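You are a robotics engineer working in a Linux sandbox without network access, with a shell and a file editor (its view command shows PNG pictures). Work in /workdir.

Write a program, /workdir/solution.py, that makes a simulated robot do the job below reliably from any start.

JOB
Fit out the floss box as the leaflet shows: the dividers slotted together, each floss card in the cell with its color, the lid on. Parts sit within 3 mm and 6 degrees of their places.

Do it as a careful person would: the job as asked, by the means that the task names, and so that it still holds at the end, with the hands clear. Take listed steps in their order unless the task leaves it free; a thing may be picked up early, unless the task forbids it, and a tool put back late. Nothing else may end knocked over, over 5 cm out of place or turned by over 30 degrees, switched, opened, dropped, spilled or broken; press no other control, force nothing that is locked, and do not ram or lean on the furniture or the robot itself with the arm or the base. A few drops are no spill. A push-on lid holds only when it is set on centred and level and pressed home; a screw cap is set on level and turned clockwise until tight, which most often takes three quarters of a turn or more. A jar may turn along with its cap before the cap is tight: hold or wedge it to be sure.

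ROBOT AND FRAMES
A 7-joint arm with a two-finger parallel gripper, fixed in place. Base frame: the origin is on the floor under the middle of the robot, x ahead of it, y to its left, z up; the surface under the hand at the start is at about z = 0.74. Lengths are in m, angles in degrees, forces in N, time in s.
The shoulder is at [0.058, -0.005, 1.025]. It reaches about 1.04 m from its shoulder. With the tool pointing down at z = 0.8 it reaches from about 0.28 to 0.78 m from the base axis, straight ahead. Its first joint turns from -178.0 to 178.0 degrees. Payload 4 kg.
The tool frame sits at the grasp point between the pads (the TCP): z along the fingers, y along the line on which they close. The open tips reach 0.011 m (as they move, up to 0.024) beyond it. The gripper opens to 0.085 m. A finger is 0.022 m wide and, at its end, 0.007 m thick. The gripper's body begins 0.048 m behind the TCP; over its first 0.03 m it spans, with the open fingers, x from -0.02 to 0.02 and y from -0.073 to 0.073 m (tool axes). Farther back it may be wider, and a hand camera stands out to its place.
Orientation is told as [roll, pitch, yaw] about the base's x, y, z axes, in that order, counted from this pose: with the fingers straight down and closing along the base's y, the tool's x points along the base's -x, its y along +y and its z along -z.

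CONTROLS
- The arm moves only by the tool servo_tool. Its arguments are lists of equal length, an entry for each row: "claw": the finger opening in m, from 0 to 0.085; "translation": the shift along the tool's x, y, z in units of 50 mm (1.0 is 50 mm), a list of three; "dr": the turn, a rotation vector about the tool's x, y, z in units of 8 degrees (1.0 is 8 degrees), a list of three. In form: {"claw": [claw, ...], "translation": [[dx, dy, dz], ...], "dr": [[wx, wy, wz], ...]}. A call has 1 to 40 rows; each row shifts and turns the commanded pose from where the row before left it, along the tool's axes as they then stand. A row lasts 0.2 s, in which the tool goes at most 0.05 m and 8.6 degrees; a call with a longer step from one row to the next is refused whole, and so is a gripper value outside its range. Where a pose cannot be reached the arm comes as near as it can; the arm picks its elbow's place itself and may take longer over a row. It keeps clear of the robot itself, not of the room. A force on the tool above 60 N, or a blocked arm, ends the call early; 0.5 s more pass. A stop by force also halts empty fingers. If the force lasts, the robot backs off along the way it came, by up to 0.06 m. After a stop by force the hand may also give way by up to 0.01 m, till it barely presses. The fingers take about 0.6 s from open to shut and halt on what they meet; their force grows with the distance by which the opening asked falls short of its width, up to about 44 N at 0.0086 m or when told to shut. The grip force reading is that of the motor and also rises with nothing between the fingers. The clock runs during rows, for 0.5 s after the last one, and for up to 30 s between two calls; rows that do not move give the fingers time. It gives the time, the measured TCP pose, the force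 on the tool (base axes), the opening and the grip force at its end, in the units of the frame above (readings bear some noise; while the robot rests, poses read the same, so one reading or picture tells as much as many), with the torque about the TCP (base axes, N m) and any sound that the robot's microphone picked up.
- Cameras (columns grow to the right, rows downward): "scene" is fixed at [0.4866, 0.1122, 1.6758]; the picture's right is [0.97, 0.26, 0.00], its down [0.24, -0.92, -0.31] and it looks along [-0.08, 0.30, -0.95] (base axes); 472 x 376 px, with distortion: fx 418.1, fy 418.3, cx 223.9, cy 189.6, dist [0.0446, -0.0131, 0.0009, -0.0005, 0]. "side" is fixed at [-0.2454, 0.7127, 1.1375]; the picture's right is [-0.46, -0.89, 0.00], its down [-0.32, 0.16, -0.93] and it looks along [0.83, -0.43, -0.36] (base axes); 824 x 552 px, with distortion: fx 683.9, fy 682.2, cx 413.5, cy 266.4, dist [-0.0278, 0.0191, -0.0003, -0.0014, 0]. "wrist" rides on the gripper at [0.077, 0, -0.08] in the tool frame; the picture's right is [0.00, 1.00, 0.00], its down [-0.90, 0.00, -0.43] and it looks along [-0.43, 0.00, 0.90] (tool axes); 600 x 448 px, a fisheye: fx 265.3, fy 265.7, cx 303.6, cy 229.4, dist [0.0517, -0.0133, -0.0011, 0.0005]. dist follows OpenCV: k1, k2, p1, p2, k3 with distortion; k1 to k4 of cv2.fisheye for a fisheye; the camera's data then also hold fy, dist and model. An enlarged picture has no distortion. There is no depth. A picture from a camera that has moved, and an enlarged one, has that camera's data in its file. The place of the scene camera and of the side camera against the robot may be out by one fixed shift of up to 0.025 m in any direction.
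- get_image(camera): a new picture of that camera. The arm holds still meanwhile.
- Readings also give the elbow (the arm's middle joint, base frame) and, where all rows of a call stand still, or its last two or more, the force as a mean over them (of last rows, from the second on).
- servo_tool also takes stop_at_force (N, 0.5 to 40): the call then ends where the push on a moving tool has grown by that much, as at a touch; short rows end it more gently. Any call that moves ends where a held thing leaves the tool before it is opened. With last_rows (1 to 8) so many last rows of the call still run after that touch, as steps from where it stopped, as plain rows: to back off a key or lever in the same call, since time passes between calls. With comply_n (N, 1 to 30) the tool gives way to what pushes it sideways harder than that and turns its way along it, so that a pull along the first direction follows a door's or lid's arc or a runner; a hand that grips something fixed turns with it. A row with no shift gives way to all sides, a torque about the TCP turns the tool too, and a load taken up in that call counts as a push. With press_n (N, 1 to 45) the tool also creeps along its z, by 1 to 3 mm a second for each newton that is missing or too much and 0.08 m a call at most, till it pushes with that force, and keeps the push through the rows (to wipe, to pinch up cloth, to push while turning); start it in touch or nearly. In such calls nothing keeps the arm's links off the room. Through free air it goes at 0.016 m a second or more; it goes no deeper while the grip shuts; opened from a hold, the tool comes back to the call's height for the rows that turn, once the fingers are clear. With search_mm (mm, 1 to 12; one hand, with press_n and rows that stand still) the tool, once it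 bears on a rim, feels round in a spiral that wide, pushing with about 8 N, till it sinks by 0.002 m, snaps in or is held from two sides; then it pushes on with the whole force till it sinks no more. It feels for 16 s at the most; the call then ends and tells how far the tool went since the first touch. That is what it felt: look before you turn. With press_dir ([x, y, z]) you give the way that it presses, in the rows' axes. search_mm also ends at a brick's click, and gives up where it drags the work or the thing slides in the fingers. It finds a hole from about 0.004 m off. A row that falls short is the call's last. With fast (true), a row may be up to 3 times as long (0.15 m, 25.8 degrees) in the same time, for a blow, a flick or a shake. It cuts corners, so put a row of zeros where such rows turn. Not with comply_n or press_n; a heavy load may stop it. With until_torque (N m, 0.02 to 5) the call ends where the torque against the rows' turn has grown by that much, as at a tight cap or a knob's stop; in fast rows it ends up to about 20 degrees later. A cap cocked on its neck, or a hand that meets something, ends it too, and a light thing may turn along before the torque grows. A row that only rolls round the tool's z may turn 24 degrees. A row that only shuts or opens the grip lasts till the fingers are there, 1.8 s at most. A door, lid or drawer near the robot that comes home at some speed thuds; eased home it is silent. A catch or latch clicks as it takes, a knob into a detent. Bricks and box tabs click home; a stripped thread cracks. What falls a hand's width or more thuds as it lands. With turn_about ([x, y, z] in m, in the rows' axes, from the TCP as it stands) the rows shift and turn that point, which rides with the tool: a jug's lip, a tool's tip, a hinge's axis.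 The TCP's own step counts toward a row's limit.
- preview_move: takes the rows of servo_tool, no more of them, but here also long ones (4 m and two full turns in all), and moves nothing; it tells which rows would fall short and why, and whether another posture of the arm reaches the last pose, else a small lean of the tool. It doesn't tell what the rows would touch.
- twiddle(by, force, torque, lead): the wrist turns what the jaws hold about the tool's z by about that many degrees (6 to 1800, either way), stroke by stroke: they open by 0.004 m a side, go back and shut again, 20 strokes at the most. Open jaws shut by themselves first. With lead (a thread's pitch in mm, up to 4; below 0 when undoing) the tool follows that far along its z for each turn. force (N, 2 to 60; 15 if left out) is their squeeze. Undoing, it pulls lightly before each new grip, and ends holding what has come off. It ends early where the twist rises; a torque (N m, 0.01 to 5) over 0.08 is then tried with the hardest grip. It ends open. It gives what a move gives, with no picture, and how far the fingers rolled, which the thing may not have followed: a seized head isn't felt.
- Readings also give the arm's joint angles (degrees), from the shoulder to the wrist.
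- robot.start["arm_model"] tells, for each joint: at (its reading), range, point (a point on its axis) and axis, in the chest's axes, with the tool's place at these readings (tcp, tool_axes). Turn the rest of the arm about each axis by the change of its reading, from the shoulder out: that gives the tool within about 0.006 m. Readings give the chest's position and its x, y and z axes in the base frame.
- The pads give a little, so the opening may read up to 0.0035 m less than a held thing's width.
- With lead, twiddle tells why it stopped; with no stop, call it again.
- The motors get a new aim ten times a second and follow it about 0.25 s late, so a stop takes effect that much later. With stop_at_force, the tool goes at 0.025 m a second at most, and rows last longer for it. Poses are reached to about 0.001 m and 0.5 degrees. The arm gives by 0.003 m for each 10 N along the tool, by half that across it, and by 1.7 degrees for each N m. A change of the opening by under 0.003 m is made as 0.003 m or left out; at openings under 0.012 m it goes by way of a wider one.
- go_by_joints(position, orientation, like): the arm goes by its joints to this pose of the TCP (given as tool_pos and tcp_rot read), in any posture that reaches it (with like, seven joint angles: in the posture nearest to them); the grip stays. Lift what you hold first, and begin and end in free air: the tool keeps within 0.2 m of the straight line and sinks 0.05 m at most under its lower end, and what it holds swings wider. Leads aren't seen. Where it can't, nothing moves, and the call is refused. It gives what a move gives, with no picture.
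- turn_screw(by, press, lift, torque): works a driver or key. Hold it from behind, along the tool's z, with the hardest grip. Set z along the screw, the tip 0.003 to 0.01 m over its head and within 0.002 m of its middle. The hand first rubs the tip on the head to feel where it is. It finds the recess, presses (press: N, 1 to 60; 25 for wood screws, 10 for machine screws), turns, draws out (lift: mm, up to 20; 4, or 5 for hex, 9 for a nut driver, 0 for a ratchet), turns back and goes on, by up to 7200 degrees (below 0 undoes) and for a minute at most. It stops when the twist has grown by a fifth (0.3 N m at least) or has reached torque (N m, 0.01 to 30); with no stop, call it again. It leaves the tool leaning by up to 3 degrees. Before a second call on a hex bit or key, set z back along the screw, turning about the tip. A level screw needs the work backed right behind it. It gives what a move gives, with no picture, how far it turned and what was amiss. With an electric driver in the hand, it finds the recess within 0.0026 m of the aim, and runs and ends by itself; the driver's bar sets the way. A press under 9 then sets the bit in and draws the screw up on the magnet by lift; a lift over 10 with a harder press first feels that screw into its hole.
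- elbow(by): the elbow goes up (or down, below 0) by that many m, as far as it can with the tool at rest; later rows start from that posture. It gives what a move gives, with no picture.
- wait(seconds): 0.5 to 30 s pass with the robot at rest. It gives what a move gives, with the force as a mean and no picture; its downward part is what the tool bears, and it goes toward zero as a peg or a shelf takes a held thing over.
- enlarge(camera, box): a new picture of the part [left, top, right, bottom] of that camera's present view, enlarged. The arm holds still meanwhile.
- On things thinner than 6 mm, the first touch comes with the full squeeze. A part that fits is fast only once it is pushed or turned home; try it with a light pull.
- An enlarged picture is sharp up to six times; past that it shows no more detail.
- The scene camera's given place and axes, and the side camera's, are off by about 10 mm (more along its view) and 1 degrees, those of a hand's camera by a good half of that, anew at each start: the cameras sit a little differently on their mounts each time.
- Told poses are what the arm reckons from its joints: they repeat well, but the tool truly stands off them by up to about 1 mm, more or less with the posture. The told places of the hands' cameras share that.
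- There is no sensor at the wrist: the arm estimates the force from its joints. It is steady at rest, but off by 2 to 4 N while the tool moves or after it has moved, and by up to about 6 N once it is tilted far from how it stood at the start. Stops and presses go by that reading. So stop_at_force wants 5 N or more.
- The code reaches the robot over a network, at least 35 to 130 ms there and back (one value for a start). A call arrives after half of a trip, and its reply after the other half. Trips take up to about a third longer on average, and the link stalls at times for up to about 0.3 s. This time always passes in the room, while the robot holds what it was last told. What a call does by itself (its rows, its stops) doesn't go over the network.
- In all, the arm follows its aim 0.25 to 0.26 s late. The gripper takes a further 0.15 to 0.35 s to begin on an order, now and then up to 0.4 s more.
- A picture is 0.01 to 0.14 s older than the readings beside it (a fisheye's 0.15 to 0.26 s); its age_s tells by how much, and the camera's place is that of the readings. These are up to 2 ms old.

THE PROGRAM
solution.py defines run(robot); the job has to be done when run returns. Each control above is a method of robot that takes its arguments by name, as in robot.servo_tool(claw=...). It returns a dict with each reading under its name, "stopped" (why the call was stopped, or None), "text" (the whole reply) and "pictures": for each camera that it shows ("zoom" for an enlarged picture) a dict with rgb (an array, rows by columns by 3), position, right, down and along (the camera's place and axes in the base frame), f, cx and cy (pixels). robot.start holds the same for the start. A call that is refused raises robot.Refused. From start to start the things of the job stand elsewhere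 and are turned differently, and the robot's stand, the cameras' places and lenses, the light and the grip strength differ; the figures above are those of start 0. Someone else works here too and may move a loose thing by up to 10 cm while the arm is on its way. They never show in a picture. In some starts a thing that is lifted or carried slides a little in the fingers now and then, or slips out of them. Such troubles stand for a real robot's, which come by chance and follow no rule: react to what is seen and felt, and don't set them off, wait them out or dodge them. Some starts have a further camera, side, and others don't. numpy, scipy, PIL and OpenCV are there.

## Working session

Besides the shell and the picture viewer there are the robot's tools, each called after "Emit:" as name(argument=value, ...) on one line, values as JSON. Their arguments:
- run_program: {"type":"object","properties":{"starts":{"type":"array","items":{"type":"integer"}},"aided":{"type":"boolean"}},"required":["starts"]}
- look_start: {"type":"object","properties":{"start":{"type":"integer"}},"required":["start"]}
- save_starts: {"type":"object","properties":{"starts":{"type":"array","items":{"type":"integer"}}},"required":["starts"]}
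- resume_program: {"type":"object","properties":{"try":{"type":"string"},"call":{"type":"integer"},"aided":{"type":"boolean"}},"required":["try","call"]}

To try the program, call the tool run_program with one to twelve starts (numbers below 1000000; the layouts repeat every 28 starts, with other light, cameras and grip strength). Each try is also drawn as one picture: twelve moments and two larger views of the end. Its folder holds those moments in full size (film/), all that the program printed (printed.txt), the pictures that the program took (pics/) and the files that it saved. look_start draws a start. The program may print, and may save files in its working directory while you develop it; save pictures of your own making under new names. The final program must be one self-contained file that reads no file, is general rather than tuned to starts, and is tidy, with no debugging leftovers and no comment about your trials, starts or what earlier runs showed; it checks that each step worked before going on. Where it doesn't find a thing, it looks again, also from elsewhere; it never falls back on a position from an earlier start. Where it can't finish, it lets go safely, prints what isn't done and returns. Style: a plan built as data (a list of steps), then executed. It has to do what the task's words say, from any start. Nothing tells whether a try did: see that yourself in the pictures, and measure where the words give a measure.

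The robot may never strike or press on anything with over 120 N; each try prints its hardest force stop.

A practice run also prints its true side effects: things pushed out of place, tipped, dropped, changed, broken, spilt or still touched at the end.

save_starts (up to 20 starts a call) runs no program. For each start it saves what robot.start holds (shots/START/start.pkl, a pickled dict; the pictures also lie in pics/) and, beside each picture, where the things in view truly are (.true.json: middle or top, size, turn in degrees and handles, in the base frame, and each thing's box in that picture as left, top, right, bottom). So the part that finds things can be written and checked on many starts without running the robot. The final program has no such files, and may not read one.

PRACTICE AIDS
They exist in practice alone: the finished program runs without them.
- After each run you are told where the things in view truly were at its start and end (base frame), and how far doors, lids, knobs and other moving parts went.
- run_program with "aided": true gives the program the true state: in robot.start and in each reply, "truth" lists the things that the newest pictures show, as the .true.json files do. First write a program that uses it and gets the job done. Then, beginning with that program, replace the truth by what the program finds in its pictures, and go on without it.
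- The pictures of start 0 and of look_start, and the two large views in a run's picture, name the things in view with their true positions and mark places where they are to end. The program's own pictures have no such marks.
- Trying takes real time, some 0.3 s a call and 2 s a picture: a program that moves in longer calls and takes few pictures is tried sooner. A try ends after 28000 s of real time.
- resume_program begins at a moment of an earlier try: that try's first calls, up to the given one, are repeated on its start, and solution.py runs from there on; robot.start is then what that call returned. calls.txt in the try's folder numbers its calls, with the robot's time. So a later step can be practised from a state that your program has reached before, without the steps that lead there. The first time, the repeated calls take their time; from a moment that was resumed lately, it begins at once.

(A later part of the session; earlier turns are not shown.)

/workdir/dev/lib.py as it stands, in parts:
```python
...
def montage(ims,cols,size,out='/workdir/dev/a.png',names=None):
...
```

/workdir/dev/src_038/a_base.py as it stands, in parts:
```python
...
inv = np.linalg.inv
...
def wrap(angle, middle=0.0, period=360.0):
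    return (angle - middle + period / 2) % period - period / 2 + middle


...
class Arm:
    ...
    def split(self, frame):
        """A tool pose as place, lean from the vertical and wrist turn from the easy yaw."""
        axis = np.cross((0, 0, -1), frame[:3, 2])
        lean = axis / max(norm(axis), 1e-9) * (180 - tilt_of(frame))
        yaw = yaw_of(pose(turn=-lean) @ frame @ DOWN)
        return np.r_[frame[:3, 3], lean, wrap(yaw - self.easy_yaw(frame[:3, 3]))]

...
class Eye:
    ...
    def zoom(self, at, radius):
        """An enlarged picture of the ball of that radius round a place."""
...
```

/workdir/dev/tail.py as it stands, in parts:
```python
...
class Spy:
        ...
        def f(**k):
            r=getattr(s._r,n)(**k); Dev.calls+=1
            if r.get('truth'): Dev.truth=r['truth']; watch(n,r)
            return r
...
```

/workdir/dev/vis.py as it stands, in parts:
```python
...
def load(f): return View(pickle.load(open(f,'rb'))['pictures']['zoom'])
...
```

```bash
cd /workdir; cat src/c_fit.py; cat dev/lib.py dev/hist.py dev/sv.py
```

```text
# ---------------------------------------------------------------- fitting shapes to pictures

def match(shape, frames, view, slack, points, ways):
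    """For each of many poses: how well the points lie on the picture's edges, within slack mm."""
    maps = view.edges(shape.faint, int(np.clip(round(slack / view.grain(frames[0, :3, 3])), 1, 14)))
    scores = []
    for chunk in np.array_split(frames, 1 + len(frames) * len(points) // 300000):
        uv, ahead = np.split(view.pixels(carry(chunk, np.vstack([points, points + ways]))), 2, axis=1)
        way = np.arctan2(ahead[..., 0] - uv[..., 0], uv[..., 1] - ahead[..., 1]) * (WAYS / np.pi)
        inside = view.shows(uv)
        u, v = np.moveaxis(np.where(inside[..., None], uv + 0.5, 0).astype(int), -1, 0)
        scores.append(np.where(inside, maps[np.round(way).astype(int) % WAYS, v, u], 50).sum(1) / 255)
    return np.concatenate(scores)


def nudged(shape, frame, by):
    """The pose shifted along and turned about the shape's own axes, at its middle."""
    return frame @ pose(shape.middle + by[..., :3], by[..., 3:]) @ pose(-shape.middle)


def edge_offsets(view, faint, points, ways, reach):
    """Where the strongest edge lies across each point, to a fraction of a pixel."""
    uv = view.pixels(points)
    along = view.pixels(points + 0.1 * ways) - uv
    along /= norm(along, axis=1, keepdims=True) + 1e-9
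    across = along[:, ::-1] * (-1, 1)
    ticks = np.arange(-reach - 1, reach + 1.01, 0.5)
    line = uv[:, None] + across[:, None] * ticks[:, None]
    profile = sum(sample(view.tones(faint), line + k * along[:, None]) for k in (-2, -1, 0, 1, 2)) / 5
    slope = norm(profile[:, 2:] - profile[:, :-2], axis=2)
    best = slope[:, 1:-1].argmax(1) + 1
    a, b, c = (slope[np.arange(len(best)), best + k] for k in (-1, 0, 1))
    offset = ticks[best + 1] + 0.25 * (a - c) / np.minimum(a - 2 * b + c, -1e-9)
    weight = ((b >= a) & (b >= c) & (b > 0.015)) * b / (b + 0.03)
    return uv + across * offset[:, None], across, weight


def edges_found(shape, frame, view, reach, others=()):
    """The shape's visible points and the edges found near them; very fine pixels count for less."""
    keep = shape.seen(frame, view, others)
    keep[0] |= not keep.any()
    points, ways = shape.points[keep], shape.ways[keep] @ frame[:3, :3].T
    scale = max(1.0, 0.28 / view.grain(frame[:3, 3]))
    uv, across, weight = edge_offsets(view, shape.faint, carry(frame, points), ways, reach * scale)
    return points, uv, across / scale, weight


def fit(shape, frame, views, spread, others=(), rounds=4, tries=500):
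    """The pose near frame that suits the pictures best, and the share of its edges that are found (0 to 1).

    spread tells how far it may be off: along and about the shape's own axes.
    """
    spread, by = np.asarray(spread, float), np.zeros(6)
    sway = max(spread[:3].max(), np.radians(spread[3:].max()) * norm(shape.high - shape.low) / 3)
    rng = np.random.default_rng(0)
    crowd = by[None]
    for k in range(rounds):
        scale = 0.5 ** k
        keeps = [np.flatnonzero(shape.seen(nudged(shape, frame, by), view, others)) for view in views]
        keeps = [keep[::1 + len(keep) // 130] for keep in keeps]
        crowd = np.vstack([crowd, crowd[rng.integers(len(crowd), size=tries)] +
                           rng.uniform(-1, 1, (tries, 6)) * spread * scale])
        frames = nudged(shape, frame, crowd)
        score = sum(match(shape, frames, view, sway * scale / 4, shape.points[keep], shape.ways[keep])
                    for view, keep in zip(views, keeps)) / max(1, sum(map(len, keeps)))
        crowd = crowd[np.argsort(0.01 * ((crowd / np.maximum(spread, 1e-9)) ** 2).sum(1) - score)[:12]]
        by = crowd[0]
    for reach in (3, 2, 1.5):
        found = [(view, *edges_found(shape, nudged(shape, frame, by), view, reach, others)) for view in views]
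        weight = np.concatenate([f[4] for f in found])
        for _ in range(2):
            frames = nudged(shape, frame, by + np.vstack([np.zeros(6), 0.01 * np.eye(6)]))
            misses = np.hstack([((view.pixels(carry(frames, points)) - uv) * across).sum(2)
                                for view, points, uv, across, _ in found])
            slopes = (misses[1:] - misses[0]) / 0.01
            pull = slopes * weight / (1 + (misses[0] / (0.4 * reach)) ** 2)
            prior = 10 / np.maximum(spread, 1e-4) ** 2
            by = by - np.linalg.solve(pull @ slopes.T + np.diag(prior), pull @ misses[0] + prior * by)
    return nudged(shape, frame, by), float((np.minimum(1, 1.5 * weight) * (abs(misses[0]) < 1.3)).mean())


CHROMA = np.float32([[1, 0], [-.5, .866], [-.5, -.866]])


def hues(rgb):
    """Colours as unit vectors of hue, shortened where they are grey."""
    rgb = np.asarray(rgb, np.float32)
    chroma = rgb @ CHROMA / (rgb.max(-1, keepdims=True) + 20)
    return chroma / np.maximum(norm(chroma, axis=-1, keepdims=True), 0.2)


def blob(views, middle, half, grain, colour, width):
    """The place on the level plane through middle where all views show most of a hue, and how much."""
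    plans = [view.plan(middle, half, grain) for view in views]
    score = np.min([cv2.GaussianBlur(np.float32(hues(image) @ hues(colour) > 0.88), (0, 0), width / grain)
                    for image, _ in plans], 0)
    best = np.unravel_index(score.argmax(), score.shape)
    return score[best], level(*plans[0][1][best])


def box_guesses(view, middle, half):
    """Level poses at which the picture shows the pattern of the cells' colours, best first."""
    image, places = view.plan(middle, half, 2.0)
    colour = cv2.GaussianBlur(hues(image), (0, 0), 1.0)
    wanted = hues(list(COLOURS.values()))
    likeness = [np.exp(-((colour - w) ** 2).sum(2) / 0.2) for w in wanted]
    guesses = []
    for yaw in range(0, 360, 5):
        score = 0
        for like, (x, y) in zip(likeness, CELLS.values()):
            for dx, dy, _ in carry(level(0, 0, 0, yaw), np.array([(x, y + d, 0) for d in (-10, 0, 10)])):
                score = score + np.roll(like, (-round(dy / 2), -round(dx / 2)), (0, 1))
        best = np.unravel_index(score.argmax(), score.shape)
        guesses.append((score[best] / 30, level(*places[best], yaw)))
    return sorted(guesses, key=lambda guess: -guess[0])


def solve_mount(mount, box, views, found, felt=0.0):
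    """The camera's mount and the box's pose that explain the edges found from several sides; also the worst misfit.

    felt is the weight of the box's given height.
    """
    def misses(x):
        slips = x[10:].reshape(-1, 3)
        out = [x[:3] / 10, x[3:6], 12 * slips.ravel(), felt * (x[8:9] - box[2, 3])]
        for view, slip, (points, uv, across, weight) in zip(views, slips, found):
            view.frame = view.tool @ mount @ pose(x[:3], x[3:6])
            out.append(((view.pixels(carry(level(*x[6:10]), points) + slip) - uv) * across).sum(1) * weight)
        return np.concatenate(out)

    start = np.r_[np.zeros(6), box[:3, 3], yaw_of(box), np.zeros(3 * len(views))]
    x = least_squares(misses, least_squares(misses, start).x, loss="soft_l1").x
    return mount @ pose(x[:3], x[3:6]), level(*x[6:10]), abs(x[10:]).max()


def tray_guesses(view, middle, half):
    """Rectangles of cool felt on the warm table, best first: (contrast, pose, half sizes)."""
    image, places = view.plan(middle, half, 2.0)
    red, _, blue = np.moveaxis(image.astype(np.float32), -1, 0)
    warmth = np.minimum((red - blue) / (red + blue + 20), 0.25)
    warmth[hues(image) @ hues(MAT_COLOUR) > 0.8] = 0.25
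    centre, sides, guesses = (len(image) - 1) / 2, (66, 71), []
    for yaw in np.arange(0, 180, 1.5):
        turned = cv2.warpAffine(warmth, cv2.getRotationMatrix2D((centre, centre), yaw, 1), warmth.shape)
        rims = []
        for axis, side in zip((1, 0), sides):
            strip = cv2.blur(turned, (2, 110) if axis else (110, 2))
            step = np.minimum(np.roll(strip, -2, axis) - np.roll(strip, 2, axis), 0.12)
            rims += [(axis, side, step), (axis, -side, np.minimum(-step, 0.12))]
        score = sum(np.roll(cv2.dilate(step, np.ones((1, 9) if axis else (9, 1))), -side, axis)
                    for axis, side, step in rims)
        for _ in range(2):
            cell = np.unravel_index(score.argmax(), score.shape)
            ends = [cell[axis] + side - 6 + np.roll(step, 6 - side - cell[axis], axis).take(cell[1 - axis], 1 - axis)[:13].argmax()
                    for axis, side, step in rims]
            (x1, x0), (y1, y0) = 2.0 * (np.reshape(ends, (2, 2)) - centre)
            guesses.append((score[cell] / 4, level(*middle, yaw) @ level((x0 + x1) / 2, (y0 + y1) / 2, 0),
                            ((x1 - x0) / 2, (y1 - y0) / 2)))
            cv2.circle(score, cell[::-1], 100, 0, -1)
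    return apart(guesses, 200)


def apart(guesses, distance):
    """Guesses (score, pose, ...) by falling score, without those that lie near a better one."""
    kept = []
    for guess in sorted(guesses, key=lambda guess: -guess[0]):
        if all(norm(guess[1][:3, 3] - other[1][:3, 3]) > distance for other in kept):
            kept.append(guess)
    return kept


def grid(frame, halves, step, turns):
    """Poses over a block of places round frame, each with all the given turns."""
    ticks = [np.arange(-(h // step), h // step + 1) * step for h in halves]
    places = pose(np.stack(np.meshgrid(*ticks), -1).reshape(-1, 3))
    return (frame @ places[:, None] @ np.asarray(turns)[None]).reshape(-1, 4, 4)


def hunt(shape, frames, views, spread, count, distance, others=()):
    """Fit the shape at the most promising of many poses: (share of edges found, pose), best first."""
    score = sum(match(shape, frames, view, 2.5, *shape.rough) for view in views)
    best = np.argsort(-score)[:400 * count]
    seeds = apart(zip(score[best], frames[best]), distance)[:count]
    return apart([fit(shape, seed, views, spread, others)[::-1] for _, seed in seeds], distance)


def colour_at(points, views):
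    return np.median(np.vstack([sample(view.rgb, view.pixels(points))[0] for view in views]), 0)


def face_colour(shape, frame, views):
    """The colour of a plate in the view that faces it best."""
    return colour_at(carry(frame, shape.faces[0]), [max(views, key=lambda view: abs((inv(frame) @ view.frame)[1, 3]))])


def shade(rgb):
    """A colour as hue with strength, and brightness: nearby values look alike."""
    rgb = np.asarray(rgb, np.float32)
    peak = rgb.max(-1, keepdims=True) + 1
    return np.concatenate([rgb @ CHROMA / peak, 0.35 * np.log(peak)], -1)


def likeness(view, colour):
    """For each pixel: how much it looks like a colour, in more or less light (0 to 255)."""
    off = (shade(cv2.blur(view.rgb, (5, 5))) - shade(colour)) * (1, 1, 0.6)
    return np.uint8(255 * np.exp(-(off ** 2).sum(-1) / (0.12 + 0.25 * norm(shade(colour)[:2])) ** 2))


def flange_contrast(frames, view, box):
    """For each pose of an upright card: how much whiter its upper flange is than what lies beside it."""
    whites = sample(view.rgb, view.pixels(carry(box, COMB_TOPS)))[0]
    rgb = cv2.GaussianBlur(view.rgb, (0, 0), 0.8) / np.float32(whites[np.argsort(whites.min(1))[-6:]].mean(0))
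    whiteness = 3 * rgb.min(2) - 2 * rgb.max(2)
    whiteness = np.clip(whiteness / np.float32(np.percentile(whiteness, 99.5)), 0, 1)
    eyes = carry(inv(frames), view.frame[None, :3, 3])[:, 0]
    foot = 7.5 * eyes[:, 1] / eyes[:, 2]
    low, high = np.minimum(foot, 0) - 0.75, np.maximum(foot, 0) + 0.75
    lines = np.stack([0 * foot - 0.35, 0 * foot + 0.35, foot, low - 0.5, high + 0.5], 1)
    points = np.stack(np.broadcast_arrays(np.linspace(-15, 15, 11), lines[..., None], CARD.height), -1)
    found = sample(whiteness, view.pixels(carry(frames, points.reshape(len(frames), -1, 3))))
    return found.reshape(points.shape[:3]).mean(2) @ (0.35, 0.35, 0.3, -0.5, -0.5)


# ---------------------------------------------------------------- searching for a part that lies anyhow

VOXEL = 2.5


def way_of(view, points, ways):
    """Which of the WAYS directions edges have in a picture."""
    along = view.pixels(points + ways) - view.pixels(points)
    return np.round(np.arctan2(along[..., 0], -along[..., 1]) * (WAYS / np.pi)).astype(int) % WAYS


def in_sight(view, points, cloud):
    """Which points are in the picture and not behind the cloud."""
    cell = VOXEL / view.grain(points.reshape(-1, 3).mean(0))
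    size = (np.array(view.rgb.shape[1::-1]) / cell).astype(int) + 2

    def cells(places):
        u, v = np.moveaxis(np.clip(view.pixels(places) / cell + 1, 0, size).astype(int), -1, 0)
        return (u, v), norm(places - view.frame[:3, 3], axis=-1)

    nearest = np.full(size + 1, np.inf)
    np.minimum.at(nearest, *cells(cloud))
    index, distance = cells(points)
    return view.shows(view.pixels(points)) & (distance < nearest[index] + 2 * VOXEL)


def without_edges(view, things, cloud):
    """A copy of a view in which the edges of known things are wiped out."""
    maps = view.edges(False, None).copy()
    for thing in things:
        points, ways = carry(thing.pose, thing.shape.points), thing.shape.ways @ thing.pose[:3, :3].T
        keep = thing.shape.seen(thing.pose, view, ()) & in_sight(view, points, cloud)
        ends = np.round(view.pixels(points[keep, None] + ways[keep, None] * [[-1.5], [1.5]])).astype(int).tolist()
        for (a, b), way in zip(ends, way_of(view, points[keep], ways[keep])):
            for k in (-1, 0, 1):
                cv2.line(maps[(way + k) % WAYS], a, b, 0, round(1.8 / view.grain(points[0])) + 1)
    view = copy.copy(view)
    view.cache = {(False, None): maps}
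    return view


def attitudes(shape):
    """Turns that cover all ways in which a plate can lie."""
    step, roll = np.degrees(5.5 / (shape.high - shape.middle)[[0, 2]])
    angles = [(yaw, pitch, turn) for pitch in np.arange(0, 90 + step / 2, step)
              for yaw in np.arange(0, 360 if pitch else 180, step / max(np.cos(np.radians(pitch)), 0.1))
              for turn in np.arange(0, 360, 90 / round(90 / roll))]
    return pose(turn=Rotation.from_euler("ZYX", angles, degrees=True).as_rotvec(degrees=True))


def scan(part, views, floor, cloud):
    """For each attitude the place over floor at which most of the part's edges and colours show: (score, pose)."""
    shape, ticks = part.shape, VOXEL * np.arange(-50, 51)
    places = np.stack(np.meshgrid(VOXEL * np.arange(44), ticks, ticks, indexing="ij")[::-1], -1).reshape(-1, 3) + floor
    strides = len(ticks) ** np.arange(3)
    pad, span = 24 * strides[2], 28 * strides[2]
    volumes = []
    for view in views:
        maps = np.concatenate([view.edges(False, round(VOXEL / view.grain(floor))),
                               [likeness(view, colour) for colour in part.colours]])
        shown = in_sight(view, places, cloud)
        u, v = np.where(shown[:, None], view.pixels(places) + 0.5, 0).astype(int).T
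        volumes.append(np.pad(np.where(shown, maps[:, v, u], 50) // 4, ((0, 0), (pad, pad))))

    @functools.lru_cache(200)
    def evidence(layers):
        return sum(volume[layer].astype(np.uint16) for volume, layer in zip(volumes, layers))

    turns = attitudes(shape)
    points = np.vstack([shape.rough[0], *shape.faces])
    offsets = pad + np.round(carry(turns, points - shape.middle) / VOXEL).astype(int) @ strides
    ways = np.stack([way_of(view, floor, carry(turns, shape.rough[1])) for view in views], -1).tolist()
    paints = [[WAYS + k] * len(views) for k, face in enumerate(shape.faces) for _ in face]
    for turn, starts, layers in zip(turns, offsets, ways):
        score = np.zeros(span, np.uint16)
        for start, layer in zip(starts, layers + paints):
            score += evidence(tuple(layer))[start:start + span]
        best = score.argmax()
        yield score[best] / (64 * len(views) * len(points)), pose(places[best]) @ turn @ pose(-shape.middle)


def unlike(shape, guesses, count):
    """The best guesses (score, pose) that differ from each other."""
    probes = shape.middle + (shape.high - shape.middle) * [(-1, 0, 0), (1, 0, 0), (0, 0, 1)]
    kept, taken = [], np.full((1, 3, 3), np.inf)
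    for score, frame in sorted(guesses, key=lambda guess: -guess[0]):
        if len(kept) < count and norm(taken - carry(frame, probes), axis=2).max(1).min() > 8:
            kept.append((score, frame))
            taken = np.concatenate([taken, carry(frame @ np.array(shape.twins), probes)])
    return kept


def support(part, frame, views, others, cloud):
    """How well the views bear out a pose, by edges and by colours (0 to 1)."""
    shape, edges, paints = part.shape, [], []
    for view in views:
        keep = shape.seen(frame, view, others)
        edges.append((match(shape, frame[None], view, 0.5, shape.points[keep], shape.ways[keep])[0], keep.sum()))
        for face, colour in zip(shape.faces, part.colours):
            points = carry(frame, face)
            shown = in_sight(view, points, cloud)
            paints.append((sample(likeness(view, colour), view.pixels(points))[0][shown].sum() / 255, shown.sum()))
    (edges, many), (paints, some) = np.sum(edges, 0), np.sum(paints, 0)
    return edges / (many + 30), paints / (some + 1)
import glob,pickle,sys,time
src=''.join(open(f).read() for f in sorted(glob.glob('/workdir/src/*.py')))
exec(compile(src,'core','exec'))
np.set_printoptions(precision=2,suppress=True,linewidth=160)
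def montage(ims,cols,size,out='/workdir/dev/a.png',names=None):
    o=[]
    for i,im in enumerate(ims):
        if im.ndim==2: im=np.dstack([np.clip(im*(255 if im.max()<=1.5 else 1),0,255).astype(np.uint8)]*3)
        k=size/max(im.shape[:2]); im=cv2.resize(im[:,:,::-1],None,fx=k,fy=k,interpolation=cv2.INTER_AREA if k<1 else cv2.INTER_CUBIC)
        c=np.zeros((size,size,3),np.uint8); c[:im.shape[0],:im.shape[1]]=im[:size,:size]
        if names: cv2.putText(c,str(names[i]),(3,14),0,0.45,(0,255,255),1)
        o.append(c)
    while len(o)%cols: o.append(o[0]*0)
    cv2.imwrite(out,np.vstack([np.hstack(o[i:i+cols]) for i in range(0,len(o),cols)]))
def loadview(e,mount):
    v=View.__new__(View); v.rgb=e['rgb']; v.lens=e['lens']; v.tool=e['tool']; v.width=e['width']; v.frame=v.tool@mount; v.cache={}; return v
def loadrun(s,run='012'):
    return pickle.load(open(f'/workdir/runs/{run}_start{s}/data.pkl','rb'))
S12=[2,3,4,5,6,7,8,10,13,17,22,25]
def overlay(v,items,k=1,im=None):
    im=cv2.resize(v.rgb,None,fx=k,fy=k,interpolation=cv2.INTER_CUBIC) if im is None else im
    for it in items:
        sh,T=it[:2]; col=it[2] if len(it)>2 else (255,0,255)
        keep=sh.seen(T,v,it[3] if len(it)>3 else [])
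        for u in (v.pixels(carry(T,sh.points[keep]))+.5)*k-.5:
            if abs(u).max()<5000: cv2.circle(im,(int(u[0]*16),int(u[1]*16)),12,col,-1,cv2.LINE_AA,4)
    return im
SH=lambda n: COMB if 'comb' in n else DIVIDER if 'div' in n else CARD
def restore(j,st):
    j.box=Thing('box',BOX,st['box']) if st['box'] is not None else None
    j.lid=Thing('lid',LID,st['lid']) if st['lid'] is not None else None
    j.parts=[Thing(n,SH(n),T) for n,T,_ in st['parts']]
    for p,(n,T,seat) in zip(j.parts,st['parts']): p.seat=seat
    for p,c,a in zip(j.parts,st.get('colours',[]),st.get('astray',[])): p.colours=c; p.astray=a
    j.rails=[Thing('rails',RAILS[p.shape],T) for p,T in zip(j.parts,st['rails'])]
    g=[slab(n,T,h) for n,T,h in st['ground']]; j.trays=[t for t in g if t.name=='tray']; j.mat=([t for t in g if t.name=='mat']+[None])[0]
    j.held=None if st['held'] is None else j.lid if st['held']=='lid' else j.parts[st['held']]; j.hold=st['hold']
    return j
class FakeRobot:
    def __init__(s,start=0): s.start=pickle.load(open(f'/workdir/shots/{start}/start.pkl','rb'))
def V(run,n):
    d=glob.glob(f'/workdir/runs/{run}*')[0]; e=pickle.load(open(f'{d}/v{n}.pkl','rb')); e['rgb']=cv2.imdecode(e['png'],1)
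    v=loadview(e,e['state']['mount']); v.state=e['state']; v.truth=e['truth']; v.n=n; return v
def J(v):
    j=restore(Job(FakeRobot()),v.state); j.eye.mount=v.state['mount']
    j.arm.__class__=type('A',(Arm,),dict(tool=v.tool,width=v.width)); j.arm.aim=v.tool
    if j.held: j.held.pose=v.tool@j.hold
    return j
def marks(v,sh,T,others=(),k=1,im=None):
    im=cv2.resize(v.rgb,None,fx=k,fy=k,interpolation=cv2.INTER_CUBIC) if im is None else im
    pts,uv,ac,w=edges_found(sh,T,v,1.5,others); p=v.pixels(carry(T,pts)); ok=np.minimum(1,1.5*w)*(abs(((p-uv)*ac).sum(1))<1.3)
    for u,o in zip((p+.5)*k-.5,ok): cv2.circle(im,(int(u[0]*16),int(u[1]*16)),16,(0,255,0) if o>.6 else (255,255,0) if o>0 else (255,0,0),-1,cv2.LINE_AA,4)
    return im
# true tilt and sideways offset of the parts in the box over a run
exec(open('/workdir/dev/lib.py').read())
run=sys.argv[1]; d=glob.glob(f'/workdir/runs/{run}*')[0]
n=max(int(f.split('/v')[-1][:-4]) for f in glob.glob(d+'/v*.pkl'))
seats=[('c',0,10),('c',0,-10)]+[('d',x,0) for x in (-25.5,-8.5,8.5,25.5)]+[(k[:2],*v) for k,v in CELLS.items()]
print('    ',' '.join(f'{s[0]:>7}' for s in seats)); last=None
for k in range(int(sys.argv[2]) if len(sys.argv)>2 else 1,n+1):
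    e=pickle.load(open(f'{d}/v{k}.pkl','rb')); T=e['truth']; box=e['state']['box']
    b=[t for t in T if t['name']=='floss box']
    if box is None or not b: continue
    B=level(*np.multiply(b[0]['centre'],1000),yaw_of(box)); row=[];key=[]
    for s in seats:
        nm={'c':'comb strip','d':'tab divider'}.get(s[0],'floss card')
        c=[(carry(inv(B),np.multiply([t['centre']],1000))[0][:2]-s[1:],t) for t in T if t['name']==nm and t['centre'][2]<0.773]
        c=[x for x in c if norm(x[0])<7]
        row.append(f"{c[0][0][1 if s[0]=='c' else 0]:+.1f}/{c[0][1].get('tilt',0):<2.0f}" if c else '       '); key.append(c[0][1].get('tilt',0) if c else None)
    if key!=last: print(f'{k:4}',' '.join(row))
    last=key
# show search views: run, last view number
exec(open('/workdir/dev/lib.py').read())
ims=[];names=[]
for a in sys.argv[1:]:
    run,n=a.split(':'); n=int(n)
    try: nxt=V(run,n+1).state
    except Exception: nxt=None
    for k in (n-2,n-1,n):
        v=V(run,k); im=v.rgb.copy()
        if nxt:
            for (nm,T,_),(_,T0,_) in zip(nxt['parts'],v.state['parts']):
                if abs(T-T0).max()>1.5: im=overlay(v,[(SH(nm),T)],im=im)
        ims.append(im); names.append(f'{run} {k}')
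montage(ims,3,430,names=names)
```

```bash
cd /workdir; grep '^res' runs/043*/log.txt | tail -4 | tr '|' '\n' | cut -c1-100; grep -n 'TILT' runs/043*/log.txt | sed -n 1,60p; sed -n 268,280p src/d_bench.py
```

```text
res (3.3, '7') d2.6 h59 w6.0,2.4 R0 o3/0 
 d3.6 h62 w7.7,3.6 R0 o0/0 
 d3.1 h62 w7.7,2.7 R0 o0/0 
 d3.8 h59 w7.7,4.1 R0 o0/0 
 d3.7 h59 w6.5,8.8 R7 o0/0 
 d2.8 h62 w6.8,4.1 R0 o1/0 

res (2.7, '7') d2.8 h62 w6.8,3.2 R0 o0/0 
 d3.3 h62 w6.8,3.2 R0 o0/0 
 d3.0 h62 w7.7,3.6 R6 o5/1 
 d2.2 h62 w7.7,3.6 R0 o0/0 
 d2.6 h62 w8.0,3.6 R0 o0/0 
 d2.9 h62 w7.7,3.6 R6 o7/0 

res (2.1, '7') d2.3 h62 w7.7,2.7 R1 o0/0 
 d1.8 h62 w6.0,4.1 R0 o4/0 
 d2.4 h59 w6.5,12.1 R1 o0/0 
 d2.3 h62 w6.0,4.1 R0 o4/0 
 d2.2 h62 w7.1,2.7 R0 o6/9 
 d2.3 h59 w7.7,2.7 R0 o4/0 

res (1.5, '7') d1.4 h62 w6.8,3.2 R0 o3/5 
 d2.0 h62 w7.7,3.2 R1 o0/5 
 d1.5 h62 w8.0,2.4 R1 o0/10 
 d1.7 h62 w7.7,3.6 R4 o0/0 
 d2.2 h62 w7.7,3.6 R9 o5/7 
 d1.2 h62 w8.0,3.6 R0 o4/0 

1:  TILT c1 servo_tool d2 -0.7/3 d3 -0.7/5
121:  TILT c93 servo_tool ora -2.3/3
123:  TILT c94 servo_tool ora -0.9/0
138:  TILT c106 servo_tool ora -0.9/2
142:  TILT c109 servo_tool ora -0.2/0
149:  TILT c114 servo_tool ora -0.2/3
155:  TILT c119 servo_tool ora -1.6/5
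167:  TILT c126 servo_tool ora -0.4/1
189:  TILT c145 servo_tool ora -1.1/4
191:  TILT c146 servo_tool ora -0.4/0
197:  TILT c150 servo_tool ora +0.3/2
201:  TILT c153 servo_tool ora -0.4/0
203:  TILT c154 servo_tool ora -1.1/3
205:  TILT c155 servo_tool ora -1.8/5
217:  TILT c162 servo_tool ora -0.4/1
230:  TILT c173 servo_tool d2 +0.0/1 d3 -0.0/3 red +1.8/6 ora +0.3/5
232:  TILT c174 servo_tool ora -1.8/1
246:  TILT c183 servo_tool red +1.1/1
248:  TILT c184 servo_tool red -0.3/5 ora +2.4/12
250:  TILT c185 servo_tool red +1.1/1
277:  TILT c203 servo_tool ora -0.3/0
289:  TILT c213 servo_tool ora +2.5/10
302:  TILT c221 servo_tool ora +0.3/0
322:  TILT c238 servo_tool ora -1.1/4
324:  TILT c239 servo_tool d3 +0.7/1 ora +0.3/0
333:  TILT c246 servo_tool red +2.5/4
347:  TILT c255 servo_tool red +1.1/1
352:  TILT c259 servo_tool red -2.4/3
355:  TILT c261 servo_tool red +1.1/8
357:  TILT c262 servo_tool red -1.7/0
379:  TILT c275 servo_tool red +1.1/7
381:  TILT c276 servo_tool red +0.4/5
383:  TILT c277 servo_tool red -2.4/3
409:  TILT c294 servo_tool red -2.3/9
421:  TILT c301 servo_tool red -0.9/11
425:  TILT c304 servo_tool red -2.3/7
442:  TILT c316 servo_tool red -1.6/11
446:  TILT c319 servo_tool red +2.0/4
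463:  TILT c331 servo_tool red -2.2/8
475:  TILT c338 servo_tool red -1.5/11
479:  TILT c341 servo_tool red +1.3/0
502:  TILT c357 servo_tool ora +0.6/3
506:  TILT c360 servo_tool ora -0.8/6
508:  TILT c361 servo_tool ora +0.6/1
510:  TILT c362 servo_tool ora -2.3/9
526:  TILT c370 servo_tool ora +2.6/5
540:  TILT c379 servo_tool ora -0.2/0
542:  TILT c380 servo_tool red +1.9/4
561:  TILT c390 servo_tool ora -0.2/2
565:  TILT c393 servo_tool red -2.3/9 ora -2.4/5
567:  TILT c394 servo_tool ora -0.9/3
569:  TILT c395 servo_tool ora -2.4/7
580:  TILT c401 servo_tool red -1.6/12
584:  TILT c404 servo_tool red -3.0/9
604:  TILT c419 servo_tool red -0.8/0
624:  TILT c430 servo_tool ora -0.1/3
628:  TILT c433 servo_tool ora -0.1/1
636:  TILT c439 servo_tool ora -0.1/4
640:  TILT c442 servo_tool red +1.3/6 ora -2.2/7
642:  TILT c443 servo_tool ora -0.1/2
        turn = wrap(yaw_of(frame) - self.arm.easy_yaw(middle), period=180)
        radius = 80 if norm(middle - self.box.middle) < 70 else 30 + shape.high[0] / 2
        return self.look(middle, radius, 170, [dict(lean=0, turn=turn, ahead=2)])[0]

    def look_in_box(self, part):
        """Look for a part in its seat, and at the cards next to it; tells whether it is there."""
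        view = self.glance(part.shape, self.box.pose @ part.seat)
        if not self.check_box(view):
            view = self.glance(part.shape, self.box.pose @ part.seat)
        for other in self.parts:
            if other is not part and other.shape is CARD and self.by_seat(other) and norm(other.seat - part.seat) < 20:
                self.read_seat(other, view)
        return self.read_seat(part, view)
```

```bash
cd /workdir; ls runs | head -20; ls runs/001*/pics | head -20; ls pics | head
```

```text
002_start1
004_start0
005_start0
006_start0
007_start0
008_start0
009_start0
009_start1
009_start5
009_start7
010_start0
010_start1
010_start10
010_start15
010_start18
010_start9
011_start2
011_start3
012_start10
012_start13ls: cannot access 'runs/001*/pics': No such file or directory
```

View /workdir/start0/pics/000_wrist.png

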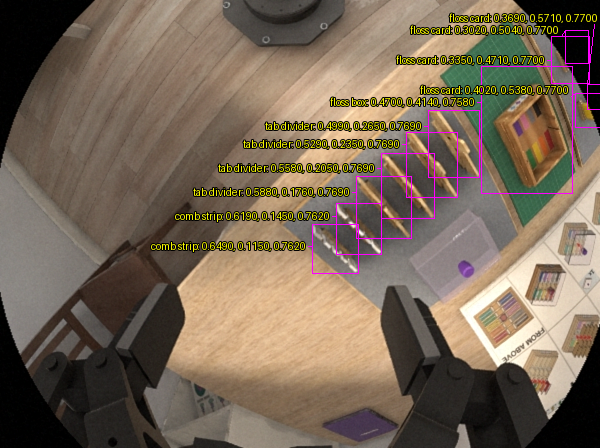

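```bash
cd /workdir; for d in runs/002* runs/004* runs/005* runs/006*; do echo $d $(ls $d/pics 2>/dev/null | tr '\n' ' ' | cut -c1-400); done; find / -name '*zoom*.png' -path '*00[13]_start*' 2>/dev/null | head
```

```text
runs/002_start1 000_scene.json 000_scene.png 000_side.json 000_side.png 000_wrist.json 000_wrist.png
runs/004_start0 000_scene.json 000_scene.png 000_side.json 000_side.png 000_wrist.json 000_wrist.png 001_zoom.json 001_zoom.png 003_wrist.json 003_wrist.png 005_wrist.json 005_wrist.png 006_zoom.json 006_zoom.png 007_zoom.json 007_zoom.png 008_zoom.json 008_zoom.png 009_zoom.json 009_zoom.png
runs/005_start0 000_scene.json 000_scene.png 000_side.json 000_side.png 000_wrist.json 000_wrist.png 005_wrist.json 005_wrist.png 006_zoom.json 006_zoom.png 007_zoom.json 007_zoom.png 008_zoom.json 008_zoom.png 009_zoom.json 009_zoom.png 010_zoom.json 010_zoom.png 011_zoom.json 011_zoom.png 012_zoom.json 012_zoom.png 013_zoom.json 013_zoom.png
runs/006_start0 000_scene.json 000_scene.png 000_side.json 000_side.png 000_wrist.json 000_wrist.png 005_zoom.json 005_zoom.png 009_zoom.json 009_zoom.png 014_zoom.json 014_zoom.png 019_zoom.json 019_zoom.png 023_zoom.json 023_zoom.png 028_zoom.json 028_zoom.png 033_zoom.json 033_zoom.png 037_zoom.json 037_zoom.png 042_zoom.json 042_zoom.png 046_zoom.json 046_zoom.png 051_zoom.json 051_zoom.png 055_zoom.json 055_
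```

```bash
cd /workdir; cat > dev/w1.py <<'E'
exec(open('/workdir/dev/lib.py').read())
fs=sorted(glob.glob('/workdir/runs/004_start0/pics/*zoom.png'))+sorted(glob.glob('/workdir/runs/005_start0/pics/*zoom.png'))[:3]
montage([cv2.imread(f)[:,:,::-1] for f in fs],4,400,names=[f[-24:] for f in fs])
E
python dev/w1.py
```

```text
(no output)
```

View /workdir/dev/a.png

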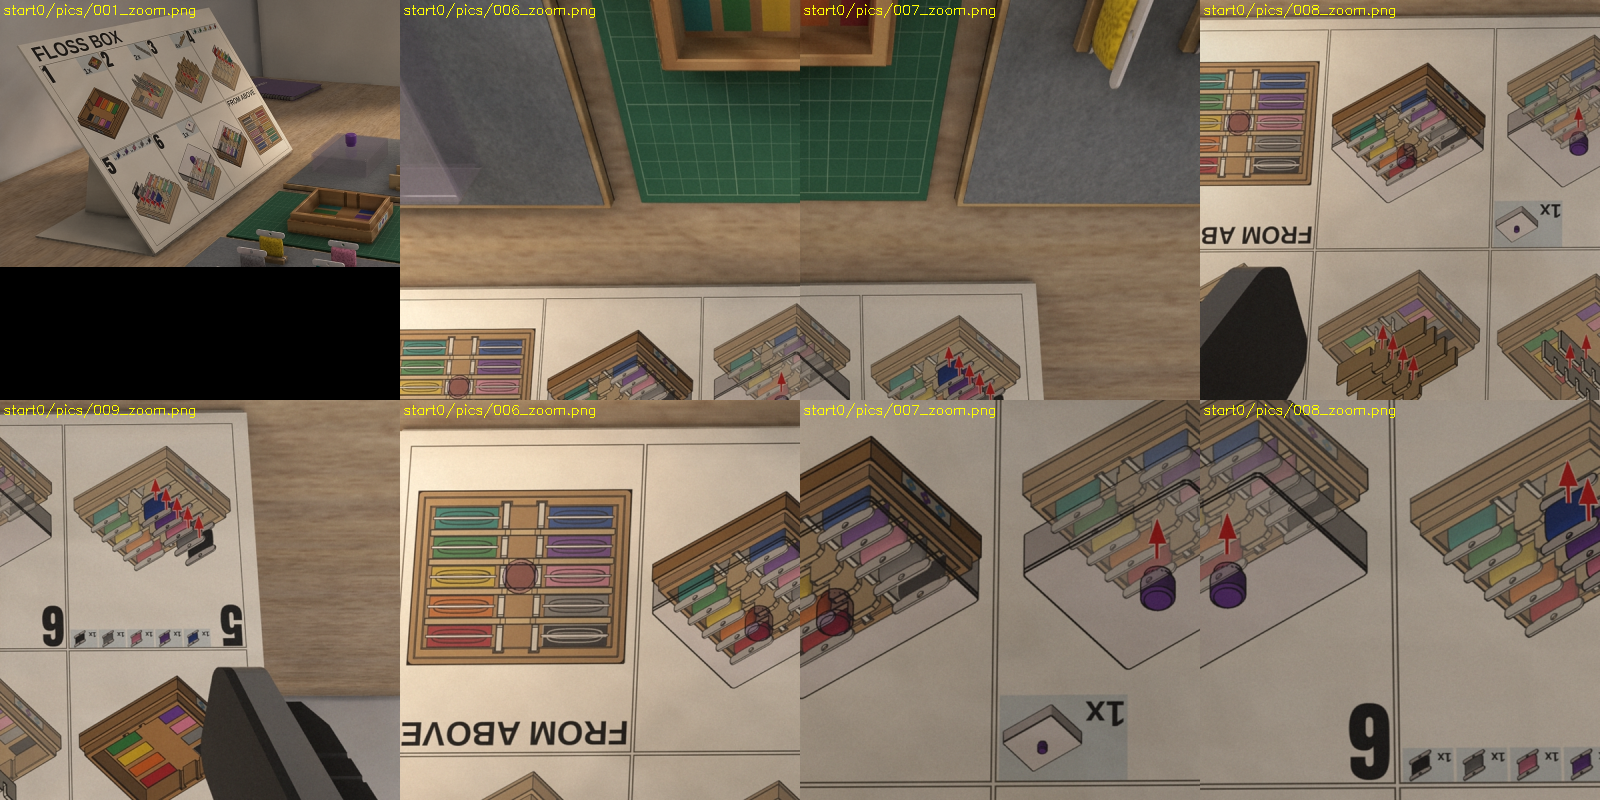

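```bash
cd /workdir; cat > dev/w2.py <<'E'
exec(open('/workdir/dev/lib.py').read())
seen=set()
for d in sorted(glob.glob('/workdir/runs/0*')):
    s=d.split('start')[1]
    fs=sorted(glob.glob(d+'/s*.pkl'),key=lambda f:int(f.split('/s')[-1][:-4]))
    for f in fs[1:2]:
        st=pickle.load(open(f,'rb'))
        if s in seen or st['box'] is None or len(st['parts'])<16: continue
        seen.add(s); B=inv(st['box'])
        print(s,'box',st['box'][:2,3].round(),'cards',np.mean([(B@T)[:2,3] for n,T,_ in st['parts'] if 'card' in n],0).round(),'strips',np.mean([(B@T)[:2,3] for n,T,_ in st['parts'] if 'card' not in n],0).round(),'lid',(B@st['lid'])[:2,3].round())
import json
for s in range(28):
    T=[t for f in glob.glob(f'/workdir/shots/{s}/pics/*scene*.true.json')+glob.glob(f'/workdir/shots/{s}/pics/*side*.true.json') for t in (lambda x:x if isinstance(x,list) else x.get('things',x))(json.load(open(f)))]
    try:
        b=[t for t in T if t['name']=='floss box'][0]; c=np.mean([t['centre'] for t in T if t['name']=='floss card'],0)
        print(s,np.round(b['centre'][:2],2),b.get('yaw'),round(wrap(np.degrees(np.arctan2(*(c-b['centre'])[1::-1]))-b['yaw'])),end=' | ')
    except Exception as e: print(s,'?',end=' | ')
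E
python dev/w2.py
```

```text
7 box [435. 379.] cards [-230.   -4.] strips [232. -86.] lid [283.  99.]
5 box [540. 343.] cards [-229.   -9.] strips [232. -87.] lid [290.  88.]
1 box [581. 298.] cards [  64. -236.] strips [122. 228.] lid [-27. 210.]
0 box [535. 446.] cards [-252.  -74.] strips [ 206. -157.] lid [192.  -6.]
0 [0.47 0.41] -45.0 -179 | 1 [0.58 0.3 ] -136.0 -77 | 2 [0.54 0.41] -45.0 -179 | 3 [0.48 0.4 ] 117.0 6 | 4 [0.49 0.42] 124.0 3 | 5 [0.54 0.34] -45.0 -179 | 6 [0.55 0.34] 132.0 -8 | 7 [0.44 0.38] -45.0 -180 | 8 [0.51 0.45] -45.0 -179 | 9 [0.51 0.35] 45.0 86 | 10 [0.54 0.27] -45.0 -179 | 11 [0.61 0.41] -25.0 172 | 12 [0.41 0.44] 148.0 -18 | 13 [0.54 0.46] 50.0 94 | 14 [0.58 0.38] -45.0 -180 | 15 [0.54 0.27] -45.0 -179 | 16 [0.5  0.44] 52.0 93 | 17 [0.43 0.41] 134.0 -7 | 18 [0.44 0.33] 55.0 73 | 19 [0.42 0.41] -50.0 177 | 20 [0.45 0.38] 27.0 99 | 21 [0.54 0.33] -70.0 -146 | 22 [0.51 0.46] 122.0 16 | 23 [0.52 0.49] 44.0 104 | 24 [0.54 0.43] -35.0 173 | 25 [0.49 0.44] 160.0 -28 | 26 [0.53 0.37] -37.0 163 | 27 [0.4  0.41] -45.0 -179 | 
```

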